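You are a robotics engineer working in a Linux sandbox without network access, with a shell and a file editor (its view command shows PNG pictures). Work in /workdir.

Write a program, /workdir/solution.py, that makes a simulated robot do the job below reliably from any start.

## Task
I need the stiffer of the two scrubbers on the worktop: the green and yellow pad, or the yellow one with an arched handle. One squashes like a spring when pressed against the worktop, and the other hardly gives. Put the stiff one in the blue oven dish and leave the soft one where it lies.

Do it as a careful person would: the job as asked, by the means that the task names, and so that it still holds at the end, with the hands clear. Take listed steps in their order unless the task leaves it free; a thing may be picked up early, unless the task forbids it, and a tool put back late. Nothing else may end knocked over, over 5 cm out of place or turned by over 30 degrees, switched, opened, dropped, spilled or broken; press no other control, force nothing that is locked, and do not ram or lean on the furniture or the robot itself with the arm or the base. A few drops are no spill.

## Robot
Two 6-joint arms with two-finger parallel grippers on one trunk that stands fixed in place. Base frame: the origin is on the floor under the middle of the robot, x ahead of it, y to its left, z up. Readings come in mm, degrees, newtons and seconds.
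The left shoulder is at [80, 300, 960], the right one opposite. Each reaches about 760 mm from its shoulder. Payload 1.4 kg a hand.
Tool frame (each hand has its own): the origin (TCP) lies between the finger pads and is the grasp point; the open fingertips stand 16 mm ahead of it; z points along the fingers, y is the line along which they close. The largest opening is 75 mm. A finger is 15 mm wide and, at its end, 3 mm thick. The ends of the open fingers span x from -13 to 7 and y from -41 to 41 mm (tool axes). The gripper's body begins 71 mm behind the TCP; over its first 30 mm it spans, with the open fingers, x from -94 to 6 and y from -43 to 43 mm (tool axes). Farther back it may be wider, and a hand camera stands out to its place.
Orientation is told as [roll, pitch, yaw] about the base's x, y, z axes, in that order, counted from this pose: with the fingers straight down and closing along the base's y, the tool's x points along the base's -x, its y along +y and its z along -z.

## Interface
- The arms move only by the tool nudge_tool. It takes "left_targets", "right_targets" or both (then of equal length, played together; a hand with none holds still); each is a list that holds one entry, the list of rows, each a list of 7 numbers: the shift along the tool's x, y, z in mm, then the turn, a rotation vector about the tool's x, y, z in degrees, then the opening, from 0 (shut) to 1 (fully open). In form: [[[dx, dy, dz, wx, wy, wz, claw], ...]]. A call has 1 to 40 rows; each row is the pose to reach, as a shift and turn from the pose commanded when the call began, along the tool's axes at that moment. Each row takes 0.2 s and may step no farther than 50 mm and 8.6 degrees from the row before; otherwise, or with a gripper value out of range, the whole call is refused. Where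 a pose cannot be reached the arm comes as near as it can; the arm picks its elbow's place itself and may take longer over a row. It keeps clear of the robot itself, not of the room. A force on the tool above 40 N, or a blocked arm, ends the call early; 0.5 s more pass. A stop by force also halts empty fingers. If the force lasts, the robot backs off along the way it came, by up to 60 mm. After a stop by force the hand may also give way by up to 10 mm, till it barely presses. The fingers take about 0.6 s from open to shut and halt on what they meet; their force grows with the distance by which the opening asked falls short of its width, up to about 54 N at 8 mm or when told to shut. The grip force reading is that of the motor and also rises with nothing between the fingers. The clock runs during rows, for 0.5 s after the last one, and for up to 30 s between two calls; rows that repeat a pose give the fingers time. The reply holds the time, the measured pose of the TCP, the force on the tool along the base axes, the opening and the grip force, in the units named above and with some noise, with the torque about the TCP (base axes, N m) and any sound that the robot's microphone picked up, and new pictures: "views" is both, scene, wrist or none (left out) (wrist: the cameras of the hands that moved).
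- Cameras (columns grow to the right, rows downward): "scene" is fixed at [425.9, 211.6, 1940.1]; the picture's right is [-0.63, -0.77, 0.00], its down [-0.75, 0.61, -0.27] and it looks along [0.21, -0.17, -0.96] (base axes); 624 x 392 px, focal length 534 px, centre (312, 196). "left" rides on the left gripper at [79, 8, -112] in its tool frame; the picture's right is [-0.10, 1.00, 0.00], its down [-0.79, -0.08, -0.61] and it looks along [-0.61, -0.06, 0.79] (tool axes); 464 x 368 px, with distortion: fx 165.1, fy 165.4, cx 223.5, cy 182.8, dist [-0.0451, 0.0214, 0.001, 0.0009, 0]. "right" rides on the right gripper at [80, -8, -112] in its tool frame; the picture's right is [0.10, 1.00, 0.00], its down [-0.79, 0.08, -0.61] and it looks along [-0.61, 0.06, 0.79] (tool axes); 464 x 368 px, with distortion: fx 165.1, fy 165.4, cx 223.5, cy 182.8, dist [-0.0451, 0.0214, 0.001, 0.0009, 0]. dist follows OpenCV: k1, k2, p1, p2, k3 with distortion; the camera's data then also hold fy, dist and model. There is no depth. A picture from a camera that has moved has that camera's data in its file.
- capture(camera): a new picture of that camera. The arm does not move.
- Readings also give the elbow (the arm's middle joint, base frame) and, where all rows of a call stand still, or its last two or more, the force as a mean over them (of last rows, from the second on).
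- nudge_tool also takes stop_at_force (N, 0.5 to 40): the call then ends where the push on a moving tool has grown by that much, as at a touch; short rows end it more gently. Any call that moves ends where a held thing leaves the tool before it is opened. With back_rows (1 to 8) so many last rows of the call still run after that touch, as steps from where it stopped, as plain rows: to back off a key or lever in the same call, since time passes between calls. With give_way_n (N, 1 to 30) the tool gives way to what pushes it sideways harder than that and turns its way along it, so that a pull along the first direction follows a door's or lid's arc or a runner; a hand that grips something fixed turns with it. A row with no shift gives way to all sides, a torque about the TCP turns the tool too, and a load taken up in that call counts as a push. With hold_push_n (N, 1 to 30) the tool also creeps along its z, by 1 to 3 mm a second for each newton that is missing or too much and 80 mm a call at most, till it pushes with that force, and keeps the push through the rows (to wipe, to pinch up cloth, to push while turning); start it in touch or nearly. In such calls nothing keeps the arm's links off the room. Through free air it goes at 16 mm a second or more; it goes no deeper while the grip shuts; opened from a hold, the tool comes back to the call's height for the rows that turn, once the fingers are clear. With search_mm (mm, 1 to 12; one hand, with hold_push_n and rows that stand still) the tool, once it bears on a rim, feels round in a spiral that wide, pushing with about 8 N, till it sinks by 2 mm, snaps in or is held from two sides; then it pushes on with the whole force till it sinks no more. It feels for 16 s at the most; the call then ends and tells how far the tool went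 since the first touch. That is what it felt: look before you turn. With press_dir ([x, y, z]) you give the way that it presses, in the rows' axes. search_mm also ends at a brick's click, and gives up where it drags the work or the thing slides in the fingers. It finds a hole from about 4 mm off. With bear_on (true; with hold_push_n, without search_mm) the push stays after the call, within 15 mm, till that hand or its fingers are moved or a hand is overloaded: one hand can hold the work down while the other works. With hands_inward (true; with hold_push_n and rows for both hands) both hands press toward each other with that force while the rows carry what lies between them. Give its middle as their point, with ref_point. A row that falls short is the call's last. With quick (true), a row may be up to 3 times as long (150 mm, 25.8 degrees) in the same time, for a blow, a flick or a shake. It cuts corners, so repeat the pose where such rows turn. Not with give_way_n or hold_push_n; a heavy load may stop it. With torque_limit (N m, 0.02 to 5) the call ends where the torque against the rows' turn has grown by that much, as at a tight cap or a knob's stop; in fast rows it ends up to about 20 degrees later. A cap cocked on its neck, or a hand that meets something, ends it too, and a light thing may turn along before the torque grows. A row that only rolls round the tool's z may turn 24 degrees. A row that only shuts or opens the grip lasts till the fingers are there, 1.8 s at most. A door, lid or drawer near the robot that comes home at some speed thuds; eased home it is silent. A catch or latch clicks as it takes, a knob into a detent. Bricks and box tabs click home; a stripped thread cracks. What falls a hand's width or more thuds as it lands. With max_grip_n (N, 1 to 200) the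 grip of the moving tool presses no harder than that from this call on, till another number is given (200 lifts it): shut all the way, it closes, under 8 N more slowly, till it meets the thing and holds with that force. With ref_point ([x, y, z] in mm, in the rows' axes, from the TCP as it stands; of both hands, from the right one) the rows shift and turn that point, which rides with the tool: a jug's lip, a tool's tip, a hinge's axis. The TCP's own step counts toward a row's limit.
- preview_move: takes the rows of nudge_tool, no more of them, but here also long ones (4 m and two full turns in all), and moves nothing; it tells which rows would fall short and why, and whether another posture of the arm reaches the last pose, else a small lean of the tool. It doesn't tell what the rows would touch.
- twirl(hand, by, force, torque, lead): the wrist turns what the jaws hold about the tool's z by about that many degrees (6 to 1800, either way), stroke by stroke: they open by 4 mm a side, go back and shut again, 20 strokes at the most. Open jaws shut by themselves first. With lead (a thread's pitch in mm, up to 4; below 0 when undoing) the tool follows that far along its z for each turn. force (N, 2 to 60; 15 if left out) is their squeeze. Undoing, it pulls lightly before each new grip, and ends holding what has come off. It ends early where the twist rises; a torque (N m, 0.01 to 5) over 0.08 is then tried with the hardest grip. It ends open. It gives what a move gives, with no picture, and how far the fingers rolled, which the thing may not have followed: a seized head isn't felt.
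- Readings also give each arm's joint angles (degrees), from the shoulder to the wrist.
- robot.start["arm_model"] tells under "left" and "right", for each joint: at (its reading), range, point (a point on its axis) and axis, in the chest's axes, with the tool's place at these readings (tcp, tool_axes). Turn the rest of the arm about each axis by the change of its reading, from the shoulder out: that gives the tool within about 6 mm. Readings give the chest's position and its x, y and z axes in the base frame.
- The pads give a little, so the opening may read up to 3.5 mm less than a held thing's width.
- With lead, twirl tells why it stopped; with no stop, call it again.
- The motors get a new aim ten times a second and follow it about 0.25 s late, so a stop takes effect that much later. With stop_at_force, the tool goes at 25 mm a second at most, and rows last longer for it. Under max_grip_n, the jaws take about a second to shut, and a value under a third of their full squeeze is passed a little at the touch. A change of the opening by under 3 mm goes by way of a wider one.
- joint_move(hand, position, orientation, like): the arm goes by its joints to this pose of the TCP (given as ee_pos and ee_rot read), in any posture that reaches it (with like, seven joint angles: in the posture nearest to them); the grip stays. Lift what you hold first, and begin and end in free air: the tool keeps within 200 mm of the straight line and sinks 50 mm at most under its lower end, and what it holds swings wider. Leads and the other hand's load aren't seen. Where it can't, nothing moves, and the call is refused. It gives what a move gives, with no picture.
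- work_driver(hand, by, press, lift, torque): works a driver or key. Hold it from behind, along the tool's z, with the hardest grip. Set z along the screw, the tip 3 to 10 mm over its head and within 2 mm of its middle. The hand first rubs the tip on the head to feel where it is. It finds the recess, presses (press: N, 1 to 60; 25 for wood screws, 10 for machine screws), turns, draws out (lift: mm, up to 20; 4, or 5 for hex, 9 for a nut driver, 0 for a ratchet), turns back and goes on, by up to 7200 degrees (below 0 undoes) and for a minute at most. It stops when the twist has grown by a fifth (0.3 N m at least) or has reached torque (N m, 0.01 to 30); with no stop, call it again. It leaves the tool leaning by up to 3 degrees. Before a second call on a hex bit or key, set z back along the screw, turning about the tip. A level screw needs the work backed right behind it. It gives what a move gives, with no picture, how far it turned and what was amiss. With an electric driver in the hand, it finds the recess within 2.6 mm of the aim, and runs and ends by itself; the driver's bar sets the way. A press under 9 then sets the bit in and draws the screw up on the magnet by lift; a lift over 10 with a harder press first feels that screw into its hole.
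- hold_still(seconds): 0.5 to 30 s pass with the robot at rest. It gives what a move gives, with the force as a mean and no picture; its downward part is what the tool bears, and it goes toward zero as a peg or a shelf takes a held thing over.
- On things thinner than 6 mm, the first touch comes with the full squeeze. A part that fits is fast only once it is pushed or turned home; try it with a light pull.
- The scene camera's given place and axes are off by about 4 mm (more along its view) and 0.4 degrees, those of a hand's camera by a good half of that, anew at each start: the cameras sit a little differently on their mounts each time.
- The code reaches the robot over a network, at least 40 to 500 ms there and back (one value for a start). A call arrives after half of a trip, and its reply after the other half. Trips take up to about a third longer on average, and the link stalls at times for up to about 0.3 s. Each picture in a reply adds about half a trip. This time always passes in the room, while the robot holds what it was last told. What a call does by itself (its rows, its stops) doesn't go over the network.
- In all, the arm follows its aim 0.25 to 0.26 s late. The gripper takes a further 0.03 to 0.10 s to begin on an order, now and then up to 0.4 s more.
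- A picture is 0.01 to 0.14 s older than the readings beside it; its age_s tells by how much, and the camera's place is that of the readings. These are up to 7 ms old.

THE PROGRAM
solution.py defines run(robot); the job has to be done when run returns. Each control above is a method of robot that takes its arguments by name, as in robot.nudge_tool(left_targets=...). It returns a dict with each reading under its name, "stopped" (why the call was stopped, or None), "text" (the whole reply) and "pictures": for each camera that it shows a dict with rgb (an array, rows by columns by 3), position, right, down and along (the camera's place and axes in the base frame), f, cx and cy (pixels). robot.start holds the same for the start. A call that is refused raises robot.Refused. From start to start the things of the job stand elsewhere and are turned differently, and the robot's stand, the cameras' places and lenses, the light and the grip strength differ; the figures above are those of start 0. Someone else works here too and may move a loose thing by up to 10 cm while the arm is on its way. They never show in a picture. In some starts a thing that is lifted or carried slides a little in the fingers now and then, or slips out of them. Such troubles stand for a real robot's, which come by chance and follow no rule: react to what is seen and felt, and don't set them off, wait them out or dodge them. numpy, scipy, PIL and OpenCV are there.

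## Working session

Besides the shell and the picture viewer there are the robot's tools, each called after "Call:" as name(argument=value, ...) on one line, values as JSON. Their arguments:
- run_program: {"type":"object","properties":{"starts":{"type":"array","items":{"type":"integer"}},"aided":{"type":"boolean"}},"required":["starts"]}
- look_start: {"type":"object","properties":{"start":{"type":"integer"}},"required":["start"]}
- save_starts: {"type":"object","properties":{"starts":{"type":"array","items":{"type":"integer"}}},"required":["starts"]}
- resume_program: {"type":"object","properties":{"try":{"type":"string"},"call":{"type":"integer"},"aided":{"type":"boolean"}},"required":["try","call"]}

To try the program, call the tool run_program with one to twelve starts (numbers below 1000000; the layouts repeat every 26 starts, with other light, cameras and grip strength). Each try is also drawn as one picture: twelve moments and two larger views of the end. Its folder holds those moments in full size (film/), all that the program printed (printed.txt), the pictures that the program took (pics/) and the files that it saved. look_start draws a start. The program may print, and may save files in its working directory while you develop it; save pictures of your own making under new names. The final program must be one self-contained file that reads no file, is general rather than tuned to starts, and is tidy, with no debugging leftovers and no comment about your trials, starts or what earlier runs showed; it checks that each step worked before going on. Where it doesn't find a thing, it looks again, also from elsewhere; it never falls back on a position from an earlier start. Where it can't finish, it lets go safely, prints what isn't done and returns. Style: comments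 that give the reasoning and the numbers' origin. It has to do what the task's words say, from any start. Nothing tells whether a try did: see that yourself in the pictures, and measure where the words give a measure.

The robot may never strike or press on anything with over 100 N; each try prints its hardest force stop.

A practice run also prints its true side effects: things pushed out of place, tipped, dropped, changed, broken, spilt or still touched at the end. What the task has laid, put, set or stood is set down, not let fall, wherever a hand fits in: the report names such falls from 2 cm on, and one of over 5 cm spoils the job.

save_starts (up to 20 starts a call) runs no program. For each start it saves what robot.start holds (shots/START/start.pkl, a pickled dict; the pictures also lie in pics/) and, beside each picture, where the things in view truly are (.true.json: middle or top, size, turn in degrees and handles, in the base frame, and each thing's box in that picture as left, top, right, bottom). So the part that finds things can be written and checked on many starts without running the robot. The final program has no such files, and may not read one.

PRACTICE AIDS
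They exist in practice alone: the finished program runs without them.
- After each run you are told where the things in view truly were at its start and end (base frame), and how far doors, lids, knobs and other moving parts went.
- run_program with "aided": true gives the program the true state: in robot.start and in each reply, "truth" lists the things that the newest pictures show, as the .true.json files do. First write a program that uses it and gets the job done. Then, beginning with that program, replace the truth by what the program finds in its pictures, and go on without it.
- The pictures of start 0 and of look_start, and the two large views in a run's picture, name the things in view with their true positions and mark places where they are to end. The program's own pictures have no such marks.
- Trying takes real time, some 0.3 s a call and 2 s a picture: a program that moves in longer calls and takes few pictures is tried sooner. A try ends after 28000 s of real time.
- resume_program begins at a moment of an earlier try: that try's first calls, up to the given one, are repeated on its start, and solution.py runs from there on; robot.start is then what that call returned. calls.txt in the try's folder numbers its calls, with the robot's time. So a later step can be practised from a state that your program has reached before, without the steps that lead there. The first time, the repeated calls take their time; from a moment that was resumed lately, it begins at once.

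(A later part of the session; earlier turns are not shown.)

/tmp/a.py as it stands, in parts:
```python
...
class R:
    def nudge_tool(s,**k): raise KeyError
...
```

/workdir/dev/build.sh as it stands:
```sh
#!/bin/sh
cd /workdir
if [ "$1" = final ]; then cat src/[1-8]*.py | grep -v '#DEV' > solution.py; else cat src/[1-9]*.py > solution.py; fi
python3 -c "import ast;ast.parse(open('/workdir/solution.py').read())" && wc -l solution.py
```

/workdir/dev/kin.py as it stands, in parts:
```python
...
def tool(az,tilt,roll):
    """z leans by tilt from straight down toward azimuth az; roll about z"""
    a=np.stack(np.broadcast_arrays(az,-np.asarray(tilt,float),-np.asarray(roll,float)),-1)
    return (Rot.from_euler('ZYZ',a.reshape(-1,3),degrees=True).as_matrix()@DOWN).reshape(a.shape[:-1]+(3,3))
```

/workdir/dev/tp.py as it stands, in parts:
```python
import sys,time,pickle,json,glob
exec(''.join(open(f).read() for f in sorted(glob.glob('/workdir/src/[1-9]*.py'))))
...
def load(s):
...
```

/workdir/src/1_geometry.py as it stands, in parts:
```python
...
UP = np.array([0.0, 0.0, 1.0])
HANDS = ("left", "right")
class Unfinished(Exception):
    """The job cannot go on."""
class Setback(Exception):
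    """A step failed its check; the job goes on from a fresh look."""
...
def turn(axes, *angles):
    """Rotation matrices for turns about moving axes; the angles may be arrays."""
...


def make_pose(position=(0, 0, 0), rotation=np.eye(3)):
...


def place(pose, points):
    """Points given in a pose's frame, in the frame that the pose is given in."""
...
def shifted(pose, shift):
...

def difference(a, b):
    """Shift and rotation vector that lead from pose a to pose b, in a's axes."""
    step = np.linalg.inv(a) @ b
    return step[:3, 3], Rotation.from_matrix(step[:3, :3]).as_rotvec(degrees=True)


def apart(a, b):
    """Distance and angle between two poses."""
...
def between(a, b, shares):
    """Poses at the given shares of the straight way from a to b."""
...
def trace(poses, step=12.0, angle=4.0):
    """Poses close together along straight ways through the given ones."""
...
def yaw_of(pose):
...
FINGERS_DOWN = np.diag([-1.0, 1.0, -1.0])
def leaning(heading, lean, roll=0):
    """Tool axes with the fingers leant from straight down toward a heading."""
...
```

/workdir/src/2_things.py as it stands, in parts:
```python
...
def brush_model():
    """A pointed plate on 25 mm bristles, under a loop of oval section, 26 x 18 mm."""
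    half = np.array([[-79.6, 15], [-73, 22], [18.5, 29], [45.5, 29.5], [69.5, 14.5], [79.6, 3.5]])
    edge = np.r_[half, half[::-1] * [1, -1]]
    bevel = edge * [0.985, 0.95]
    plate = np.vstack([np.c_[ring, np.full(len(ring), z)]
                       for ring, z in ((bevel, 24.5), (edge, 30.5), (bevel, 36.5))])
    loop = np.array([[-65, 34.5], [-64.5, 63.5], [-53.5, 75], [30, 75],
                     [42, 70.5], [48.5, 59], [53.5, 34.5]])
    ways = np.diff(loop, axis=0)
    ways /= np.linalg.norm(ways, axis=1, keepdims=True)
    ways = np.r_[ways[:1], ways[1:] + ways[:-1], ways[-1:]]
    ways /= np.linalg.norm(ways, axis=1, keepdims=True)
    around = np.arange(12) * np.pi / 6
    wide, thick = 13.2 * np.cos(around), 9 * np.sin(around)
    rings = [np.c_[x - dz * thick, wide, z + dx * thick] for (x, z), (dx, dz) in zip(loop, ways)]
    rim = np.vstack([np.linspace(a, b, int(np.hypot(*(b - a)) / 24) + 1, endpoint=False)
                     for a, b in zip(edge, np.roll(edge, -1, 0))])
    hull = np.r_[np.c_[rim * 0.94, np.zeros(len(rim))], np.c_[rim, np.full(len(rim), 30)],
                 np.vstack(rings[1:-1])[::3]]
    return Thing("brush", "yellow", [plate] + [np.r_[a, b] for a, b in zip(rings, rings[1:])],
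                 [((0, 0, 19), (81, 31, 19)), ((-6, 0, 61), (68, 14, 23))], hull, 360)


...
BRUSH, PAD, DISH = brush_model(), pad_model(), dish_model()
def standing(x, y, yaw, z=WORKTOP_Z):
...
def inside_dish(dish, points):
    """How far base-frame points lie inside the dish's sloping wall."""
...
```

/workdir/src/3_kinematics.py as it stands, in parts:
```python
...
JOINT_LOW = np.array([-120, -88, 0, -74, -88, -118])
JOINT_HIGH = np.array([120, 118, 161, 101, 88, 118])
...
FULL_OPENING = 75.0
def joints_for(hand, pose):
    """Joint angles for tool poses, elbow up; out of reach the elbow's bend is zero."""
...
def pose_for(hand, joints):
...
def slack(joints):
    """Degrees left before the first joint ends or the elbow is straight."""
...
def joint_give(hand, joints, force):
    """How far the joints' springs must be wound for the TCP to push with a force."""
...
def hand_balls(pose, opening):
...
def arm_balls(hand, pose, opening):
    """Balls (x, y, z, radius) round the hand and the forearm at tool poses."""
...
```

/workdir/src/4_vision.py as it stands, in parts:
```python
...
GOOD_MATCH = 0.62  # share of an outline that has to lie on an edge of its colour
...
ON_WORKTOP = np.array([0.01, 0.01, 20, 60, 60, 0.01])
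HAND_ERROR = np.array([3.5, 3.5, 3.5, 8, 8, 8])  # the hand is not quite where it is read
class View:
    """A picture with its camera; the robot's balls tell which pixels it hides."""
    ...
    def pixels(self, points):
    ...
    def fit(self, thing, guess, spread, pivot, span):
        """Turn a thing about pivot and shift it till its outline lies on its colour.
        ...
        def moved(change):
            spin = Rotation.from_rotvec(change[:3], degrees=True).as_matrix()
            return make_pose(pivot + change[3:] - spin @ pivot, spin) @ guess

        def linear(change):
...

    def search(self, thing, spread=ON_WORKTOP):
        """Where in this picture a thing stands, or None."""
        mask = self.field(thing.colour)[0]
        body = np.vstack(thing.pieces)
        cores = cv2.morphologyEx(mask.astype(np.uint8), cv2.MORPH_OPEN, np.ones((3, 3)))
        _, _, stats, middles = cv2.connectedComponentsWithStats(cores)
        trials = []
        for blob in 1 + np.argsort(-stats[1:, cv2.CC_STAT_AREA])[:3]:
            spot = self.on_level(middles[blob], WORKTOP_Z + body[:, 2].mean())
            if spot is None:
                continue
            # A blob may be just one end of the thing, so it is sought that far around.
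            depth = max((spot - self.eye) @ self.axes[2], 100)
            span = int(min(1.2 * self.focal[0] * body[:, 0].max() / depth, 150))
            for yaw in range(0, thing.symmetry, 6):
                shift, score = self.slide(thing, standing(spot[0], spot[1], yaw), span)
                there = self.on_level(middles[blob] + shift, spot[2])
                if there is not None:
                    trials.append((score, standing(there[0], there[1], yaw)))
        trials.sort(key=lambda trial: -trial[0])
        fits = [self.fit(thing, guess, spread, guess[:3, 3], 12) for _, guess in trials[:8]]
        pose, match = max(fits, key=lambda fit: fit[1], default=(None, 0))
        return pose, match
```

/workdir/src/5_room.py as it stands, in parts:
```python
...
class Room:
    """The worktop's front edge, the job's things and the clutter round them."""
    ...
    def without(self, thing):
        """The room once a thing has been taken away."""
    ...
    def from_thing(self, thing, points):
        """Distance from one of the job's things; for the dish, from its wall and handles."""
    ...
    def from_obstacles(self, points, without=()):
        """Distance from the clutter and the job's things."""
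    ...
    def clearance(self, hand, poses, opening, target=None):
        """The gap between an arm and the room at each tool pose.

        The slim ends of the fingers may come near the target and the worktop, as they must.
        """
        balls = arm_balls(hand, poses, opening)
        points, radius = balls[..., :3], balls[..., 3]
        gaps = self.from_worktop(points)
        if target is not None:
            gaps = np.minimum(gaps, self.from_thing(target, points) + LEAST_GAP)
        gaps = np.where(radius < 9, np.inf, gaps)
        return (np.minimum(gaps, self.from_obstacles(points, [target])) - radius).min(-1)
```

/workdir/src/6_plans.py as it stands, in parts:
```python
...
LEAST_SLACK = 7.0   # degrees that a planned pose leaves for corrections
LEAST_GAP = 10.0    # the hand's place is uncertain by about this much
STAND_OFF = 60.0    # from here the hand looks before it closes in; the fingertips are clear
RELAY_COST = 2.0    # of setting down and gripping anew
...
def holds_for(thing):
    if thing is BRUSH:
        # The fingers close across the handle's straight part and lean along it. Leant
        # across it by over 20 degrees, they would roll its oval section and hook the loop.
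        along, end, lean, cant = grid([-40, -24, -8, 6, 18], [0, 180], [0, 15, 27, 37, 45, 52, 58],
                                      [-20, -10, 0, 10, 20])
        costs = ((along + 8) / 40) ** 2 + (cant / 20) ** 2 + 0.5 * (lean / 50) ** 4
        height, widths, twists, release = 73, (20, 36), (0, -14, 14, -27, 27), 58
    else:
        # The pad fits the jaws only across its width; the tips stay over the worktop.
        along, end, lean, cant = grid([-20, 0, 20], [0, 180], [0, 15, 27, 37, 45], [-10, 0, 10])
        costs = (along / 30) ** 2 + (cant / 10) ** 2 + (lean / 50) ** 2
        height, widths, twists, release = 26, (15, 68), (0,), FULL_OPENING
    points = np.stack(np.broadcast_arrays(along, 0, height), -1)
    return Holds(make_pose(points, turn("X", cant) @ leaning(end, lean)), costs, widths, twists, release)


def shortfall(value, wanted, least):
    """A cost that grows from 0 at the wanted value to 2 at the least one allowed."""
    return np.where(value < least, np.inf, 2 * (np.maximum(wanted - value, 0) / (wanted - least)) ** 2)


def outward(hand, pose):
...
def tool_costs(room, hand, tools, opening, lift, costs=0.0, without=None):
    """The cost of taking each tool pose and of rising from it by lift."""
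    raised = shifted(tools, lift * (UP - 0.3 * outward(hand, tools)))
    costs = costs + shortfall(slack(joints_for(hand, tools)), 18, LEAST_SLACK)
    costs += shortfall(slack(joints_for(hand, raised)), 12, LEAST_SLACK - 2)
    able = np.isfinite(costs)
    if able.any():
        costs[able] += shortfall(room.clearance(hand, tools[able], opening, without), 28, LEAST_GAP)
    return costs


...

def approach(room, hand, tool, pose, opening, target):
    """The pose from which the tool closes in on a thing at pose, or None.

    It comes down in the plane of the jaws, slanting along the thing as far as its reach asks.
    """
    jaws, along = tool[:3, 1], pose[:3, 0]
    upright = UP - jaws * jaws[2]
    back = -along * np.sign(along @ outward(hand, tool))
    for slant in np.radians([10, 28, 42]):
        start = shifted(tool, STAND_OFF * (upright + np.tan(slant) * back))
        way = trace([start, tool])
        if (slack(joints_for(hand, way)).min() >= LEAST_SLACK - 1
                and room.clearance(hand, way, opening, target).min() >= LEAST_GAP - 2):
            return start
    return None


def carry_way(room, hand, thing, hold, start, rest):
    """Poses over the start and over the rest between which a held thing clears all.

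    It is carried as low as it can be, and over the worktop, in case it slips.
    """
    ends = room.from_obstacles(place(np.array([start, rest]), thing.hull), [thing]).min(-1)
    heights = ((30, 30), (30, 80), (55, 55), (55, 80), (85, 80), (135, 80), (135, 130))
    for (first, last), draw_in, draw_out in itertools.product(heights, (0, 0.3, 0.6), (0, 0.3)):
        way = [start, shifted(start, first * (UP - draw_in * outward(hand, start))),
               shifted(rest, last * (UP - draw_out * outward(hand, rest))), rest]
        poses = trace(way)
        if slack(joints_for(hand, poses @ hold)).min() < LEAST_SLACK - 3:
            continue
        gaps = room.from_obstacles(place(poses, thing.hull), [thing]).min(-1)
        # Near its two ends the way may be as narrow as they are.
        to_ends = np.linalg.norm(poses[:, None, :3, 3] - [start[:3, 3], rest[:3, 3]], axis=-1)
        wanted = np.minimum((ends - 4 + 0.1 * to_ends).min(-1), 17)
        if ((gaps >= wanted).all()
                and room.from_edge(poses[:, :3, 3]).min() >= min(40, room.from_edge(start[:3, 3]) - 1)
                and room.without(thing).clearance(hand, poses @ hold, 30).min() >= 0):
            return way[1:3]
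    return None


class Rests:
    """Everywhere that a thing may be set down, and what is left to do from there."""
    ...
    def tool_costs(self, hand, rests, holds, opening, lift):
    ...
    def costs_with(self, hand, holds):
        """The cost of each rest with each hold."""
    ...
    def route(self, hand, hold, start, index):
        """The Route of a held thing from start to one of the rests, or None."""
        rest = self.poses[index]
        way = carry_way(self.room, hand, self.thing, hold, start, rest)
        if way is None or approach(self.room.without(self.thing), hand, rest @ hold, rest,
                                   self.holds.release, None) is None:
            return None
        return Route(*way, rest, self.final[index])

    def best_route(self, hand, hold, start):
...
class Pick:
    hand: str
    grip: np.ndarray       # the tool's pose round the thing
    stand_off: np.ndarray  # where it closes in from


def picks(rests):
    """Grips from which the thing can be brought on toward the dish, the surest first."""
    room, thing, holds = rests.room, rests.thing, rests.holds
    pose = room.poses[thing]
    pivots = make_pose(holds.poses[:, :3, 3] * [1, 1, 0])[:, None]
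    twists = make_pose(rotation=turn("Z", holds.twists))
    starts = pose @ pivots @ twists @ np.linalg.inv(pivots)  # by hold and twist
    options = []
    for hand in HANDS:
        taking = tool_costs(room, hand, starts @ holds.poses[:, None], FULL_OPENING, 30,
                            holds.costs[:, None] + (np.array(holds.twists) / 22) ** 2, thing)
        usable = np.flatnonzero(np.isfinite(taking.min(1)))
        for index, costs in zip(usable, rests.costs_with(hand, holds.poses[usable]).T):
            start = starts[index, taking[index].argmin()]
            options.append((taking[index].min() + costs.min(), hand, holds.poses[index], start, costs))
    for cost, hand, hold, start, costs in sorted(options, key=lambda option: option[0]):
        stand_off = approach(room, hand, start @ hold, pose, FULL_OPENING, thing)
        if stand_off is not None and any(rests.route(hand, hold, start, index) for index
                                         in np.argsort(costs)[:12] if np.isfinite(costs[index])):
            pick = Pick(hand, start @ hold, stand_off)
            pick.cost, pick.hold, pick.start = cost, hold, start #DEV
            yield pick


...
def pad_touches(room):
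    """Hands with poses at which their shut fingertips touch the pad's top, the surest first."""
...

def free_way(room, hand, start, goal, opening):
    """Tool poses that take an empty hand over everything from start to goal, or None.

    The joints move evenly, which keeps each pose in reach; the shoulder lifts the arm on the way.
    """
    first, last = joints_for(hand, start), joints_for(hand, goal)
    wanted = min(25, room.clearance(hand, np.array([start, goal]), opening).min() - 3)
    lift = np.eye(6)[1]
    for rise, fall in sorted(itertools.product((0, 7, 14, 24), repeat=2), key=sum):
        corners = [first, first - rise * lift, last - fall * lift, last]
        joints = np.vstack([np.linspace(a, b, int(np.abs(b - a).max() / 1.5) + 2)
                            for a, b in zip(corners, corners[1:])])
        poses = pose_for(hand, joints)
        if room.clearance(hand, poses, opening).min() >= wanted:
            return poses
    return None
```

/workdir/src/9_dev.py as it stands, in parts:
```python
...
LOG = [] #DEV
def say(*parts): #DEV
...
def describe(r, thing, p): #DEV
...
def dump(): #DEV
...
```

```bash
cd /workdir && python3 - <<'EOF'
s=open('src/2_things.py').read()
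a=s.index('    half = np.array([[-79.6'); b=s.index('    ways = np.diff(loop')
s=s[:a]+'''    half = np.array([[-80, 14], [-77.7, 19], [-72.6, 23], [19, 29.4], [48, 29.3], [69.5, 15], [80, 4.6]])
    edge = np.r_[half, half[::-1] * [1, -1]]
    bevel = edge * [0.978, 0.96]
    plate = np.vstack([np.c_[ring, np.full(len(ring), z)]
                       for ring, z in ((bevel, 24.4), (edge, 27), (edge, 33.7), (bevel, 36))])
    loop = np.array([[-64.7, 34], [-64.7, 62], [-60.4, 70.3], [-51, 75], [30.5, 75],
                     [41, 71.7], [48.8, 60.7], [54, 34]])
'''+s[b:]
open('src/2_things.py','w').write(s)

s=open('src/1_geometry.py').read()
s=s.replace('''def difference(a, b):''','''def about(pivot, spin, shift=0):
    """A turn by a rotation vector about a point, then a shift."""
    rotation = Rotation.from_rotvec(spin, degrees=True).as_matrix()
    return make_pose(pivot + shift - rotation @ pivot, rotation)


def difference(a, b):''')
open('src/1_geometry.py','w').write(s)

s=open('src/4_vision.py').read()
s=s.replace('''            spin = Rotation.from_rotvec(change[:3], degrees=True).as_matrix()
            return make_pose(pivot + change[3:] - spin @ pivot, spin) @ guess
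''','''            return about(pivot, change[:3], change[3:]) @ guess
''')
s=s.replace('''    def search(self''','''    def close_fit(self, thing, guess, pivot):
        """Fit a thing near a hand, where it may have been turned or tipped by the jaws."""
        best = (guess, 0.0)
        for spin in np.r_[[[0, 0, 0]], np.eye(3), -np.eye(3)] * 16:
            pose, _ = self.fit(thing, about(pivot, guess[:3, :3] @ spin) @ guess, HAND_ERROR, pivot, 40)
            pose, match = self.fit(thing, pose, HAND_ERROR, pivot, 1)
            if match > best[1] + 0.03:
                best = pose, match
            if match > 0.88:
                break
        return best

    def search(self''')
open('src/4_vision.py','w').write(s)

s=open('src/6_plans.py').read()
s=s.replace("(0, -14, 14, -27, 27), 58","(0, -14, 14, -27, 27, -38, 38), 58")
s=s.replace('''    options = []
    for hand in HANDS:
        taking = tool_costs(room, hand, starts @ holds.poses[:, None], FULL_OPENING, 30,
                            holds.costs[:, None] + (np.array(holds.twists) / 22) ** 2, thing)
''','''    # A thing that swings against another as the jaws turn it rolls over instead.
    gaps = room.from_obstacles(place(starts, thing.hull), [thing]).min(-1)
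    twisting = (np.array(holds.twists) / 22) ** 2 + np.where(gaps < np.minimum(gaps[:, :1], 18), np.inf, 0)
    options = []
    for hand in HANDS:
        taking = tool_costs(room, hand, starts @ holds.poses[:, None], FULL_OPENING, 30,
                            holds.costs[:, None] + twisting, thing)
''')
a=s.index('def free_way')
s=s[:a]+'''def free_way(room, hand, start, goal, opening):
    """Tool poses that take an empty hand over everything from start to goal, and if they do.

    The joints move evenly, which keeps each pose in reach; the shoulder lifts the arm on the way.
    """
    first, last = joints_for(hand, start), joints_for(hand, goal)
    wanted = min(25, room.clearance(hand, np.array([start, goal]), opening).min() - 3)
    lift = np.eye(6)[1]
    for rise, fall in sorted(itertools.product((0, 7, 14, 24), repeat=2), key=sum):
        corners = [first, first - rise * lift, last - fall * lift, last]
        joints = np.vstack([np.linspace(a, b, int(np.abs(b - a).max() / 1.5) + 2)
                            for a, b in zip(corners, corners[1:])])
        poses = pose_for(hand, joints)
        if room.clearance(hand, poses, opening).min() >= wanted:
            return poses, True
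    return poses, False


'''
open('src/6_plans.py','w').write(s)
EOF
cat > src/7_arm.py <<'EOF'
# ---------------------------------------------------------------- moving

FREE_STEP, NEAR_STEP = 40.0, 12.0  # most mm in a 0.2 s row: in free air, and near things
MOST_ROWS = 40                     # in one call
MOST_LAG = np.array([54.0, 9.0])   # a tool that ends 60 mm or 10 degrees short counts as blocked
FRICTION_LAG = 14.0                # the joints' friction alone holds the tool back by up to this
STRAIGHTEST = 8.0                  # the elbow's least bend in a command, so that it stays in reach


def within_reach(hand, pose):
    """The pose, tipped about the line of the jaws by as little as its reach asks."""
    tipped = pose @ make_pose(rotation=turn("Y", [0, 1.5, -1.5, 3, -3, 4.5, -4.5, 6, -6]))
    left = np.minimum(slack(joints_for(hand, tipped)), LEAST_SLACK - 1)
    return tipped[left.argmax()]


def within_range(joints):
    short = np.maximum(STRAIGHTEST - joints[..., 2:3], 0)
    return np.clip(joints + short * [0, -0.5, 1, -0.5, 0, 0], JOINT_LOW + 1, JOINT_HIGH - 1)


def upright(pose):
    """A thing's pose put down on the worktop, level."""
    return standing(*pose[:2, 3], yaw_of(pose))


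class Arm:
    """One arm: where it is read to be, where it was last told to be, and its error."""

    def __init__(self, robot, hand):
        self.robot, self.hand = robot, hand
        self.read(robot.start)
        self.aim, self.jaws = self.pose, FULL_OPENING
        self.tilt, self.drift = np.eye(4), np.zeros(3)

    def read(self, reply):
        axes = Rotation.from_euler("xyz", reply[f"{self.hand}_ee_rot"], degrees=True).as_matrix()
        self.pose = make_pose(reply[f"{self.hand}_ee_pos"], axes @ FINGERS_DOWN)
        self.joints = joints_for(self.hand, self.pose)
        self.width = reply[f"{self.hand}_gripper_width"]
        self.reply = reply #DEV

    def calibrate(self, seen, known):
        """Learn the readings' error from a thing that the hand sees where the room's map does not.

        Tilt and height ride with the tool. The rest is mostly the scene camera's, and stays put.
        """
        level = make_pose(np.r_[seen[:2, 3], known[2, 3]],
                          turn("Z", yaw_of(seen) - yaw_of(known)) @ known[:3, :3])
        self.tilt = np.linalg.inv(self.pose) @ level @ np.linalg.inv(seen) @ self.pose
        self.drift = (known - level)[:3, 3]

    def true_pose(self):
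        return shifted(self.pose @ self.tilt, self.drift)

    def reading_for(self, pose):
        return within_reach(self.hand, shifted(pose, -self.drift) @ np.linalg.inv(self.tilt))

    def send(self, poses):
        """Play one row for each pose; a call that ends early is a setback."""
        rows = [[*map(float, np.r_[difference(self.aim, pose)]), self.jaws / FULL_OPENING]
                for pose in poses]
        reply = self.robot.nudge_tool(**{f"{self.hand}_targets": [rows]})
        self.read(reply)
        self.aim = poses[-1]
        LOG.append(('send', self.hand, self.aim, self.jaws, reply)) #DEV
        trouble = reply["stopped"] or next((key for key in reply if "out of reach" in key), None)
        if trouble:
            self.aim = self.pose  # the robot now holds the pose at which it ended
            raise Setback(f"the {self.hand} arm {trouble}")

    def follow(self, poses, step=NEAR_STEP, dwell=1):
        """Go through the poses, easing in and out so that the soft arm does not swing."""
        path = np.array([self.aim, *poses])
        lengths = np.array([apart(a, b) for a, b in zip(path, path[1:])]) / [step, 7.0]
        ends = np.r_[0, np.cumsum(lengths.sum(1) + 1e-9)]
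        count = int(1.5 * ends[-1]) + 1  # the easing's top speed is 1.5 times its mean
        time = np.r_[np.arange(1, count + 1) / count, np.ones(dwell)]
        along = np.interp(ends[-1] * time ** 2 * (3 - 2 * time), ends, np.arange(len(ends)))
        legs = np.minimum(along.astype(int), len(path) - 2)
        rows = np.array([between(path[leg], path[leg + 1], at - leg) for leg, at in zip(legs, along)])
        rows = pose_for(self.hand, within_range(joints_for(self.hand, rows)))
        for first in range(0, len(rows), MOST_ROWS):
            self.send(rows[first:first + MOST_ROWS])

    def bend_to(self, joints, step=NEAR_STEP, dwell=1):
        """Aim the joints evenly at the given angles."""
        joints = np.linspace(joints_for(self.hand, self.aim), within_range(joints), 5)
        self.follow(pose_for(self.hand, joints[1:]), step, dwell)

    def leading(self, goal):
        """Joint angles that lie beyond a goal by what friction and load now hold them back."""
        return within_range(joints_for(self.hand, goal)) + joints_for(self.hand, self.aim) - self.joints

    def settle(self, goal, tolerance, load=0.0):
        """Correct the aim till the tool is at the goal; a load may add so many mm of lag."""
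        for _ in range(6):
            distance, angle = apart(self.pose, goal)
            if distance < tolerance and angle < tolerance:
                return
            if self.lag() > 2 * FRICTION_LAG + load:
                raise Setback(f"something is in the {self.hand} hand's way")
            self.bend_to(self.leading(goal))

    def lag(self):
        return apart(self.pose, self.aim)[0]

    def set_jaws(self, opening):
        if opening != self.jaws:
            self.jaws = opening
            self.send([self.aim] * 4)  # they take 0.6 s, and may start 0.4 s late

    def push(self, joints, share):
        """Bear straight down on what holds the tool at these angles; gives the force.

        The share is that of the hardest push which the arm does not take for being
        blocked. Aiming straight below would also shove outward, as the joints give unevenly.
        """
        newton = joint_give(self.hand, joints, -UP)
        lag = np.array(apart(pose_for(self.hand, joints), pose_for(self.hand, joints + newton)))
        self.bend_to(joints + newton * share * (MOST_LAG / lag).min(), 2 * NEAR_STEP, dwell=3)
        return self.lag() / lag[0]

    def view(self):
        picture = self.robot.capture(camera=self.hand)["pictures"][self.hand]
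        LOG.append(('view', self.hand, self.pose, self.width, picture)) #DEV
        return View(picture, hand_balls(self.pose, self.width))


EOF
cat > src/8_job.py <<'EOF'
# ---------------------------------------------------------------- the job

# Over the floor in front of the worktop, where the arms hide nothing from the scene camera;
# and higher, turned inward, for a look from elsewhere.
PARKED = {hand: make_pose([300, 340 * side, 1060], leaning(0, 25))
          for hand, side in zip(HANDS, (1, -1))}
LOOKOUT = {hand: make_pose([340, 200 * side, 1120], leaning(-20 * side, 25))
           for hand, side in zip(HANDS, (1, -1))}
LIGHT_PUSH = 0.4   # share of the firm push that takes up the play and the joints' friction
SOFT_GIVE = 1.0    # mm a newton; arm and grip alone give up to 0.7, a sponge 1.5 or more
MOVED = 30.0       # the scene camera and the hand disagree by less than this about a place
MOST_ROLL = 9.0    # a thing that the jaws have tipped farther is let stand again
MOST_ROUNDS = 12   # each begins with a fresh look; two are needed where the arms relay


class Job:
    def __init__(self, robot):
        self.robot = robot
        self.arms = {hand: Arm(robot, hand) for hand in HANDS}
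        self.room = None
        self.gives = {}     # how far each scrubber sank when pressed
        self.stiff = None   # which of them is the stiffer, once that is known
        self.pad_tries = 0

    # ---- looking

    def scene(self):
        picture = self.robot.capture(camera="scene")["pictures"]["scene"]
        LOG.append(('scene', {h: (a.pose, a.width) for h, a in self.arms.items()}, picture)) #DEV
        return View(picture, np.vstack([arm_balls(hand, arm.pose, arm.width)
                                        for hand, arm in self.arms.items()]))

    def survey(self):
        """Map the worktop with both arms out of the way."""
        self.park()
        view = self.scene()
        poses = {}
        for thing in (BRUSH, PAD, DISH):
            poses[thing], match = view.search(thing)
            say('survey', thing.name, match, poses[thing]) #DEV
            if match < GOOD_MATCH:
                raise Setback(f"the {thing.name} is not to be seen")
        self.room = Room(view, poses)

    def others_moved(self, thing):
        """Look whether the dish or the other scrubber has been moved, and map it anew if so."""
        view, moved = self.scene(), False
        for other, pose in self.room.without(thing).poses.items():
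            found, match = view.fit(other, pose, ON_WORKTOP, pose[:3, 3], 70)
            say('others', other.name, match, *apart(pose, found)) #DEV
            if match > GOOD_MATCH and np.abs(place(found - pose, other.hull)).max() > 10:
                self.room.poses[other], moved = found, True
        return moved

    def sight(self, arm, thing, guess):
        """Where the hand's camera sees a thing, in the frame of that arm's readings."""
        pose, match = arm.view().close_fit(thing, guess, arm.pose[:3, 3])
        LOG.append(('fit', thing.name, guess, pose, match)) #DEV
        say('sight', thing.name, match, pose, *difference(guess, pose)) #DEV
        top = np.array([[0, 0, thing.hull[:, 2].max()]])
        if match < GOOD_MATCH or np.linalg.norm(place(pose - guess, top)) > MOVED:
            raise Setback(f"the {thing.name} is not where it was")
        return pose

    # ---- empty hands

    def travel(self, arm, goal):
        way, free = free_way(self.room, arm.hand, arm.pose, goal, arm.jaws)
        if not free:
            raise Setback(f"the {arm.hand} arm finds no free way")
        arm.follow(way, FREE_STEP)

    def park(self):
        for hand, arm in self.arms.items():
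            if self.room is None:  # the hands start in front of the worktop: back and up is free
                arm.follow([PARKED[hand]], FREE_STEP)
            elif apart(arm.pose, PARKED[hand])[0] > 25:
                arm.follow(free_way(self.room, hand, arm.pose, PARKED[hand], arm.jaws)[0], FREE_STEP)

    def withdraw(self, arm, thing):
        """Let go of a thing that stands, and rise from it in the plane of the jaws."""
        arm.bend_to(arm.joints)  # wound-up joints would make the hand jump as it lets go
        arm.set_jaws(max(arm.jaws, holds_for(thing).release))
        back = approach(self.room.without(thing), arm.hand, arm.pose, arm.jaws, None)
        arm.follow([stand_offs(arm.hand, arm.pose)[1] if back is None else back])

    # ---- pressing

    def press(self, arm, joints):
        """The give of what holds the tool at about these angles, from a light to a firm push."""
        light = arm.push(joints, LIGHT_PUSH)
        joints, height = arm.joints, arm.pose[2, 3]
        firm = arm.push(joints, 1)
        give = (height - arm.pose[2, 3]) / max(firm - light, 0.5)
        say('press', light, firm, height - arm.pose[2, 3], give) #DEV
        arm.bend_to(joints, 2 * NEAR_STEP)
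        return give

    def press_pad(self, hand, touch):
        """Press the pad with shut fingertips, which leaves it where it lies."""
        arm, mapped = self.arms[hand], self.room.poses[PAD]
        back = 45 * (UP - 0.3 * outward(hand, touch))
        arm.set_jaws(0)
        self.travel(arm, shifted(touch, back))
        touch = within_reach(hand, self.sight(arm, PAD, mapped) @ np.linalg.inv(mapped) @ touch)
        try:
            arm.follow([shifted(touch, 0.2 * back), touch])
            self.gives[PAD] = self.press(arm, joints_for(hand, touch))
            if self.gives[PAD] < SOFT_GIVE:  # sticking joints can hide a give: make sure
                self.gives[PAD] = max(self.gives[PAD], self.press(arm, arm.joints))
            print(f"The pad gives {self.gives[PAD]:.2f} mm a newton.")
        finally:
            arm.follow([shifted(touch, back)])

    def press_brush(self, arm):
        """Press the brush by its handle, and decide which scrubber is the stiffer."""
        gives = []
        while len(gives) < 3 and min(gives, default=np.inf) > SOFT_GIVE / 2:
            gives.append(self.press(arm, arm.joints))  # the first press also beds the grip in
        self.gives[BRUSH] = min(gives)
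        self.stiff = BRUSH if min(gives) < self.gives.get(PAD, SOFT_GIVE) else PAD
        print(f"The brush gives {min(gives):.2f} mm a newton: the {self.stiff.name} is the stiffer.")

    # ---- holding

    def held(self, arm, thing, hold):
        """Check that a thing is in the jaws; gives the tool's present pose in its frame."""
        least, most = holds_for(thing).widths
        if not least <= arm.width <= most:
            raise Setback(f"the {thing.name} is not in the jaws")
        return np.linalg.inv(self.sight(arm, thing, arm.pose @ np.linalg.inv(hold))) @ arm.pose

    def grip(self, arm, thing, pick):
        """Close in on a thing under the hand's camera and shut the jaws; gives the hold."""
        mapped = pose = self.room.poses[thing]
        grip, stand_off = np.linalg.inv(mapped) @ [pick.grip, pick.stand_off]
        for share, tolerance in ((0.5, 6), (1, 3)):
            pose = self.sight(arm, thing, pose)
            arm.calibrate(pose, mapped)
            goal = within_reach(arm.hand, pose @ between(stand_off, grip, share))
            arm.follow([goal])
            arm.settle(goal, tolerance)
        for _ in range(3):
            # Off the middle, one finger would meet the thing first and push it over.
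            pose = self.sight(arm, thing, pose)
            arm.settle(within_reach(arm.hand, pose @ grip), 3)
            say('before shut', *difference(pose @ grip, arm.pose)) #DEV
            arm.set_jaws(0)
            hold = self.held(arm, thing, pick.hold)
            tipped = np.degrees(np.arccos(min((arm.pose @ np.linalg.inv(hold))[:3, 2] @ pose[:3, 2], 1)))
            say('shut', arm.width, tipped) #DEV
            if tipped < MOST_ROLL:
                return hold
            arm.set_jaws(FULL_OPENING)
            pose, grip = arm.pose @ np.linalg.inv(pick.hold), pick.hold
        raise Setback(f"the {thing.name} rolls in the jaws")

    def lower(self, arm, goal):
        """Bring a held thing down till it is borne; gives how far over the goal that is."""
        arm.follow([between(goal, arm.pose, 0.25), goal])
        joints = joints_for(arm.hand, goal)
        for _ in range(4):
            arm.push(joints, 0.6)
            if arm.lag() > 1.5 * FRICTION_LAG:
                break
            joints = arm.joints
        say('lowered', arm.pose[:3, 3] - goal[:3, 3], arm.lag()) #DEV
        return arm.pose[2, 3] - goal[2, 3]

    def carry(self, arm, thing, hold, rests):
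        """Take a held thing to the best place for it, and set it down there."""
        for _ in range(4):
            route = rests.best_route(arm.hand, hold, arm.true_pose() @ np.linalg.inv(hold))
            if route is None:
                break
            say('route', route.over_start, route.over_rest, route.rest, route.final) #DEV
            lifted, over = (arm.reading_for(pose @ hold) for pose in (route.over_start, route.over_rest))
            arm.follow([lifted])
            arm.settle(lifted, 7, load=20)
            hold = self.held(arm, thing, hold)
            arm.follow([pose_for(arm.hand, arm.leading(over))], 2 * NEAR_STEP)
            hold = self.held(arm, thing, hold)
            if self.others_moved(thing):
                rests = Rests(self.room, thing)
            elif self.lower(arm, arm.reading_for(route.rest @ hold)) < 15:
                return
            else:  # it has landed on something, such as the rim
                arm.follow([over])
                hold = self.held(arm, thing, hold)
        raise Setback(f"no way to set the {thing.name} down")

    def fetch(self, thing):
        """Grip a scrubber and, if it is the stiff one, bring it toward the dish."""
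        rests = Rests(self.room, thing)
        pick = next(picks(rests), None)
        if pick is None:
            raise Unfinished(f"no hand can get a grip on the {thing.name}")
        say('pick', describe(self.room, thing, pick)) #DEV
        arm = self.arms[pick.hand]
        arm.set_jaws(FULL_OPENING)
        self.travel(arm, pick.stand_off)
        hold = None
        try:
            hold = self.grip(arm, thing, pick)
            if self.stiff is None:
                self.press_brush(arm)
                hold = self.held(arm, thing, hold)
            if self.stiff is thing:
                self.carry(arm, thing, hold, Rests(self.room, thing) if self.others_moved(thing) else rests)
        except Setback:
            if hold is not None and arm.width > holds_for(thing).widths[0] / 2:  # never let it fall
                self.lower(arm, arm.reading_for(upright(arm.true_pose() @ np.linalg.inv(hold)) @ hold))
            raise
        finally:
            self.room.poses[thing] = upright(arm.true_pose() @ np.linalg.inv(pick.hold))
            self.withdraw(arm, thing)

    # ---- the whole

    def in_dish(self, thing):
        return inside_dish(self.room.poses[DISH], place(self.room.poses[thing], thing.hull)).min() > -10

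    def step(self):
        """Take the next step that a fresh look calls for; tells whether the job is done."""
        self.survey()
        if self.stiff is not None and self.in_dish(self.stiff):
            return True
        touches = pad_touches(self.room) if not self.gives and self.pad_tries < 2 else []
        if touches:
            self.pad_tries += 1
            self.press_pad(*touches[0])
        else:
            self.fetch(self.stiff or BRUSH)
        return False

    def do(self):
        for _ in range(MOST_ROUNDS):
            try:
                if self.step():
                    return
            except Setback as setback:
                print(f"Looking again: {setback}.")
                say('SETBACK', setback) #DEV
        raise Unfinished("too many steps failed")


def run(robot):
    job = Job(robot)
    try:
        job.do()
        print(f"Done: the {job.stiff.name} stands in the dish.")
    except Unfinished as trouble:
        job.park()
        print(f"Not done: the stiffer scrubber is not in the dish, as {trouble}.")
    finally: #DEV
        dump() #DEV
EOF
python3 - <<'EOF'
s=open('/workdir/src/6_plans.py').read()
a=s.index('def approach('); b=s.index('def carry_way')
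s=s[:a]+'''def stand_offs(hand, tool):
    """Poses above a grip in the plane of its jaws, ever more slanted toward the arm's base."""
    jaws = tool[:3, 1]
    along = np.cross(jaws, UP) / np.linalg.norm(np.cross(jaws, UP))
    back = -along * np.sign(along @ outward(hand, tool))
    return [shifted(tool, STAND_OFF * (UP - jaws * jaws[2] + slope * back)) for slope in (0.2, 0.5, 0.9)]


def approach(room, hand, tool, opening, target):
    """The steepest stand-off from which the way to a tool pose is free and in reach, or None."""
    for start in stand_offs(hand, tool):
        way = trace([start, tool])
        if (slack(joints_for(hand, way)).min() >= LEAST_SLACK - 1
                and room.clearance(hand, way, opening, target).min() >= LEAST_GAP - 2):
            return start
    return None


'''+s[b:]
s=s.replace('''approach(self.room.without(self.thing), hand, rest @ hold, rest,
''','''approach(self.room.without(self.thing), hand, rest @ hold,
''').replace("approach(room, hand, start @ hold, pose, FULL_OPENING, thing)","approach(room, hand, start @ hold, FULL_OPENING, thing)")
s=s.replace('''    stand_off: np.ndarray  # where it closes in from
''','''    stand_off: np.ndarray  # where it closes in from
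    hold: np.ndarray       # the tool in the thing's frame once the jaws have shut
''').replace("Pick(hand, start @ hold, stand_off)","Pick(hand, start @ hold, stand_off, hold)")
open('/workdir/src/6_plans.py','w').write(s)
EOF
dev/build.sh; python3 dev/tp.py 25 21 0 18 17
```

```text
1237 solution.py
25 | pad | ('r', 56) | r c9.1 s-8 t-58 b-20 w38>[ 580. -100.  135.] | l c1.7 s18 t-58 b0 w0>dish[40. 12. 36.] | 2s
21 | pad | ('r', 32) | NONE | 5s
0 | pad | - | r c9.9 s-40 t58 b0 w-27>[680. -20.   0.] | l c3.7 s-40 t58 b-20 w0>dish[-20.   0. -48.] | 1s
18 | pad | ('l', 62) | r c10.7 s18 t-58 b20 w-27>[ 640.    0. -165.] | l c2.4 s18 t-58 b10 w-14>dish[-40.  12. 144.] | 3s
17 | pad | - | r c9.4 s-40 t58 b-10 w-14>[660. -20.   0.] | l c3.2 s-40 t58 b10 w-14>dish[  40.    0. -132.] | 2s
```

```bash
cd /workdir && cat > /tmp/a.py <<'EOF'
import sys; sys.path.insert(0,'/workdir/dev')
from tp import *
r=load(21); H=holds_for(BRUSH); T=r.poses[BRUSH]@H.poses
c=tool_costs(r,'right',T,75,30,H.costs,BRUSH); print(np.sort(c)[:10]*10, r.from_obstacles(place(r.poses[BRUSH],BRUSH.hull),[BRUSH]).min())
rs=Rests(r,BRUSH)
for k in np.argsort(c)[:5]:
    cc=rs.costs_with('right',H.poses[k][None])[:,0]
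    print(H.poses[k][:3,3],H.poses[k][:3,2]*10,r.clearance('right',T[k],75,BRUSH),approach(r,'right',T[k],75,BRUSH) is not None,cc.min(),[carry_way(r,'right',BRUSH,H.poses[k],r.poses[BRUSH],rs.poses[i]) is not None for i in np.argsort(cc)[:5]])
d=pickle.load(open('/workdir/shots/21/start.pkl','rb')); v=View(d['pictures']['scene']); px=v.pixels(r.cells).astype(np.float32)
im=cv2.remap(v.rgb[...,::-1].clip(0,255).astype(np.uint8),px[...,0],px[...,1],1); im[r.clutter==0,2]=255
cv2.imwrite('/workdir/dev/a.png',cv2.resize(im[20:130,40:150][::-1,::-1],None,fx=6,fy=6,interpolation=0))
EOF
python3 /tmp/a.py
```

```text
[inf inf inf inf inf inf inf inf inf inf] 8.910049376174197
[-40.   0.  73.] [ 0. -3. -9.] -8.617530168562183 False 2.14993288 [False, False, False, False, False]
[-40.   0.  73.] [  0.  -2. -10.] -8.604760907205872 False 2.2348201328874735 [False, False, False, False, False]
[-40.   0.  73.] [  0.   0. -10.] -6.530224920247068 False inf [False, False, False, False, False]
[-40.   0.  73.] [  0.   2. -10.] -2.6762935382771396 False 2.17484051093919 [False, False, False, False, False]
[-40.   0.  73.] [ 0.  3. -9.] 1.1835342247500353 False 2.14993288 [False, False, False, False, False]
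```

View /workdir/dev/a.png

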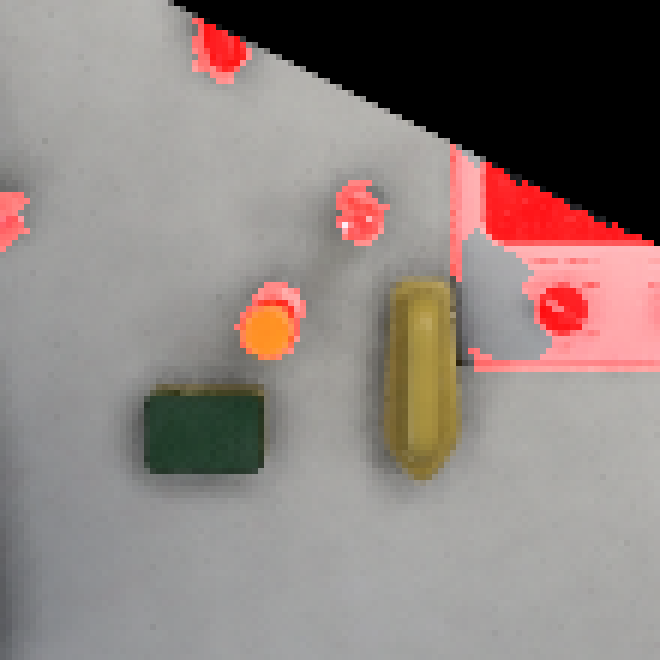

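```bash
cd /workdir && python3 - <<'EOF'
s=open('src/6_plans.py').read()
s=s.replace("LEAST_GAP = 10.0    # the hand's place is uncertain by about this much\n","")
s=s.replace("[-40, -24, -8, 6, 18], [0, 180]","[-42, -24, -8, 6, 18, 28], [0, 180]")
s=s.replace('''def shortfall(value, wanted, least):
    """A cost that grows from 0 at the wanted value to 2 at the least one allowed."""
    return np.where(value < least, np.inf, 2 * (np.maximum(wanted - value, 0) / (wanted - least)) ** 2)''','''def shortfall(value, wanted, least, most=2.0):
    """A cost that grows from 0 at the wanted value to its most at the least one allowed."""
    share = np.maximum(wanted - value, 0) / (wanted - least)
    return np.where(value < least, np.inf, most * share ** 2)''')
s=s.replace('''        costs[able] += shortfall(room.clearance(hand, tools[able], opening, without), 28, LEAST_GAP)''','''        # The hand's place is uncertain by about 10 mm, so narrower gaps cost dear.
        costs[able] += shortfall(room.clearance(hand, tools[able], opening, without), 28, 4, most=5)''')
s=s.replace('''        if (slack(joints_for(hand, way)).min() >= LEAST_SLACK - 1
                and room.clearance(hand, way, opening, target).min() >= LEAST_GAP - 2):''','''        gaps = room.clearance(hand, way, opening, target)
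        if slack(joints_for(hand, way)).min() >= LEAST_SLACK - 1 and gaps.min() >= min(gaps[-1], 13) - 3:''')
open('src/6_plans.py','w').write(s)
s=open('src/5_room.py').read()
s=s.replace("self.from_thing(target, points) + LEAST_GAP)","self.from_thing(target, points) + 10)")
s=s.replace("The slim ends of the fingers may come near the target and the worktop, as they must.","The slim ends of the fingers may come near the target and the worktop, as they must.\n        The hand's camera guides it round the target, which is worth 10 mm.")
open('src/5_room.py','w').write(s)
EOF
python3 dev/tr.py >/dev/null; (python3 dev/tp.py $(seq 0 12) > dev/o1.txt &  python3 dev/tp.py $(seq 13 25) 47 2>&1 > dev/o2.txt | tail -1; wait); cat dev/o1.txt dev/o2.txt; dev/build.sh
```

```text
KeyError: 47
0 | pad | - | r c9.8 s-42 t58 b0 w-27>[680. -20.   0.] | l c3.7 s-42 t58 b-20 w0>dish[-20.   0. -48.] | 2s
1 | pad | - | r c5.8 s18 t-58 b-10 w0>[640.   0. 180.] | l c2.1 s18 t-58 b10 w0>dish[40. 12. 36.] | 3s
2 | pad | - | l c1.7 s18 t-52 b0 w0>dish[40. 12. 36.] | 2s
3 | pad | ('l', 62) | r c6.6 s-24 t58 b-20 w-14>[620.  80.  30.] | l c1.4 s-24 t45 b-10 w-14>dish[-20.   0. -36.] | 4s
4 | pad | ('r', 62) | r c5.9 s6 t-58 b-10 w0>[620. -80. 150.] | l c2.1 s28 t-58 b0 w0>dish[40. 12. 36.] | 2s
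5 | pad | ('r', 50) | r c1.5 s18 t-52 b10 w0>dish[-40.  12. 144.] | 2s
6 | pad | - | r c4.8 s28 t-58 b20 w-14>dish[-40.  24. 156.] | 2s
7 | pad | ('r', 50) | r c3.2 s18 t-58 b20 w-14>dish[-40.  12. 144.] | 2s
8 | pad | ('r', 56) | r c6.4 s-8 t-58 b0 w0>[620. -40. 180.] | l c3.0 s28 t-52 b20 w0>dish[-40.   0. 132.] | 2s
9 | pad | ('r', 50) | r c4.2 s28 t-58 b-10 w0>dish[-60.  12. 132.] | 1s
10 | pad | ('l', 56) | l c2.0 s-42 t58 b-10 w0>dish[-20.   0. -36.] | 4s
11 | pad | ('r', 56) | r c6.2 s-8 t-45 b-20 w0>[ 600. -100.  135.] | l c2.1 s28 t-58 b0 w0>dish[40. 12. 36.] | 2s
12 | pad | - | r c6.7 s6 t-58 b-10 w0>[620. -80. 150.] | l c2.6 s28 t-58 b-10 w0>dish[40. 12. 36.] | 2s
13 | pad | ('l', 56) | r c4.0 s-8 t52 b0 w0>[580. -60. -15.] | l c1.3 s-24 t52 b0 w0>dish[  40.    0. -132.] | 7s
14 | pad | ('r', 56) | r c7.4 s-8 t-58 b-20 w14>[ 640.   20. -165.] | l c2.4 s18 t-52 b20 w0>dish[-40.  12. 144.] | 2s
15 | pad | ('r', 62) | r c5.2 s-24 t52 b10 w0>[640. -80. -15.] | l c2.2 s-42 t58 b-10 w0>dish[-20.  -0. -36.] | 3s
16 | pad | ('r', 44) | r c3.7 s18 t-58 b20 w0>dish[-40.  12. 132.] | 2s
17 | pad | - | r c9.4 s-42 t58 b-10 w-14>[660. -20.   0.] | l c3.2 s-42 t58 b0 w-14>dish[  20.    0. -132.] | 2s
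18 | pad | ('l', 62) | r c9.6 s28 t-58 b20 w-27>[ 620.   80. -150.] | l c1.9 s6 t-45 b20 w0>dish[-40.  12. 144.] | 4s
19 | pad | ('r', 56) | r c2.2 s28 t-58 b0 w0>dish[-40.  12. 144.] | 3s
20 | pad | ('r', 62) | r c5.9 s-24 t58 b-10 w0>[640. -40.   0.] | l c2.4 s-42 t52 b-20 w0>dish[-20.  -0. -36.] | 2s
21 | pad | ('r', 32) | r c3.4 s28 t-45 b-10 w0>dish[ -20.  -12. -156.] | 6s
22 | pad | ('r', 62) | r c3.3 s18 t-58 b20 w-14>dish[-40.  12. 144.] | 1s
23 | pad | ('r', 62) | r c5.5 s28 t-58 b-20 w0>dish[-60.  12. 132.] | 1s
24 | pad | - | r c6.6 s-8 t-52 b-20 w14>[620. -60. 150.] | l c1.9 s18 t-58 b0 w0>dish[40. 12. 36.] | 3s
25 | pad | ('r', 56) | r c9.1 s-8 t-58 b-20 w38>[ 580. -100.  135.] | l c1.8 s18 t-58 b0 w0>dish[40. 12. 36.] | 3s
1239 solution.py
```

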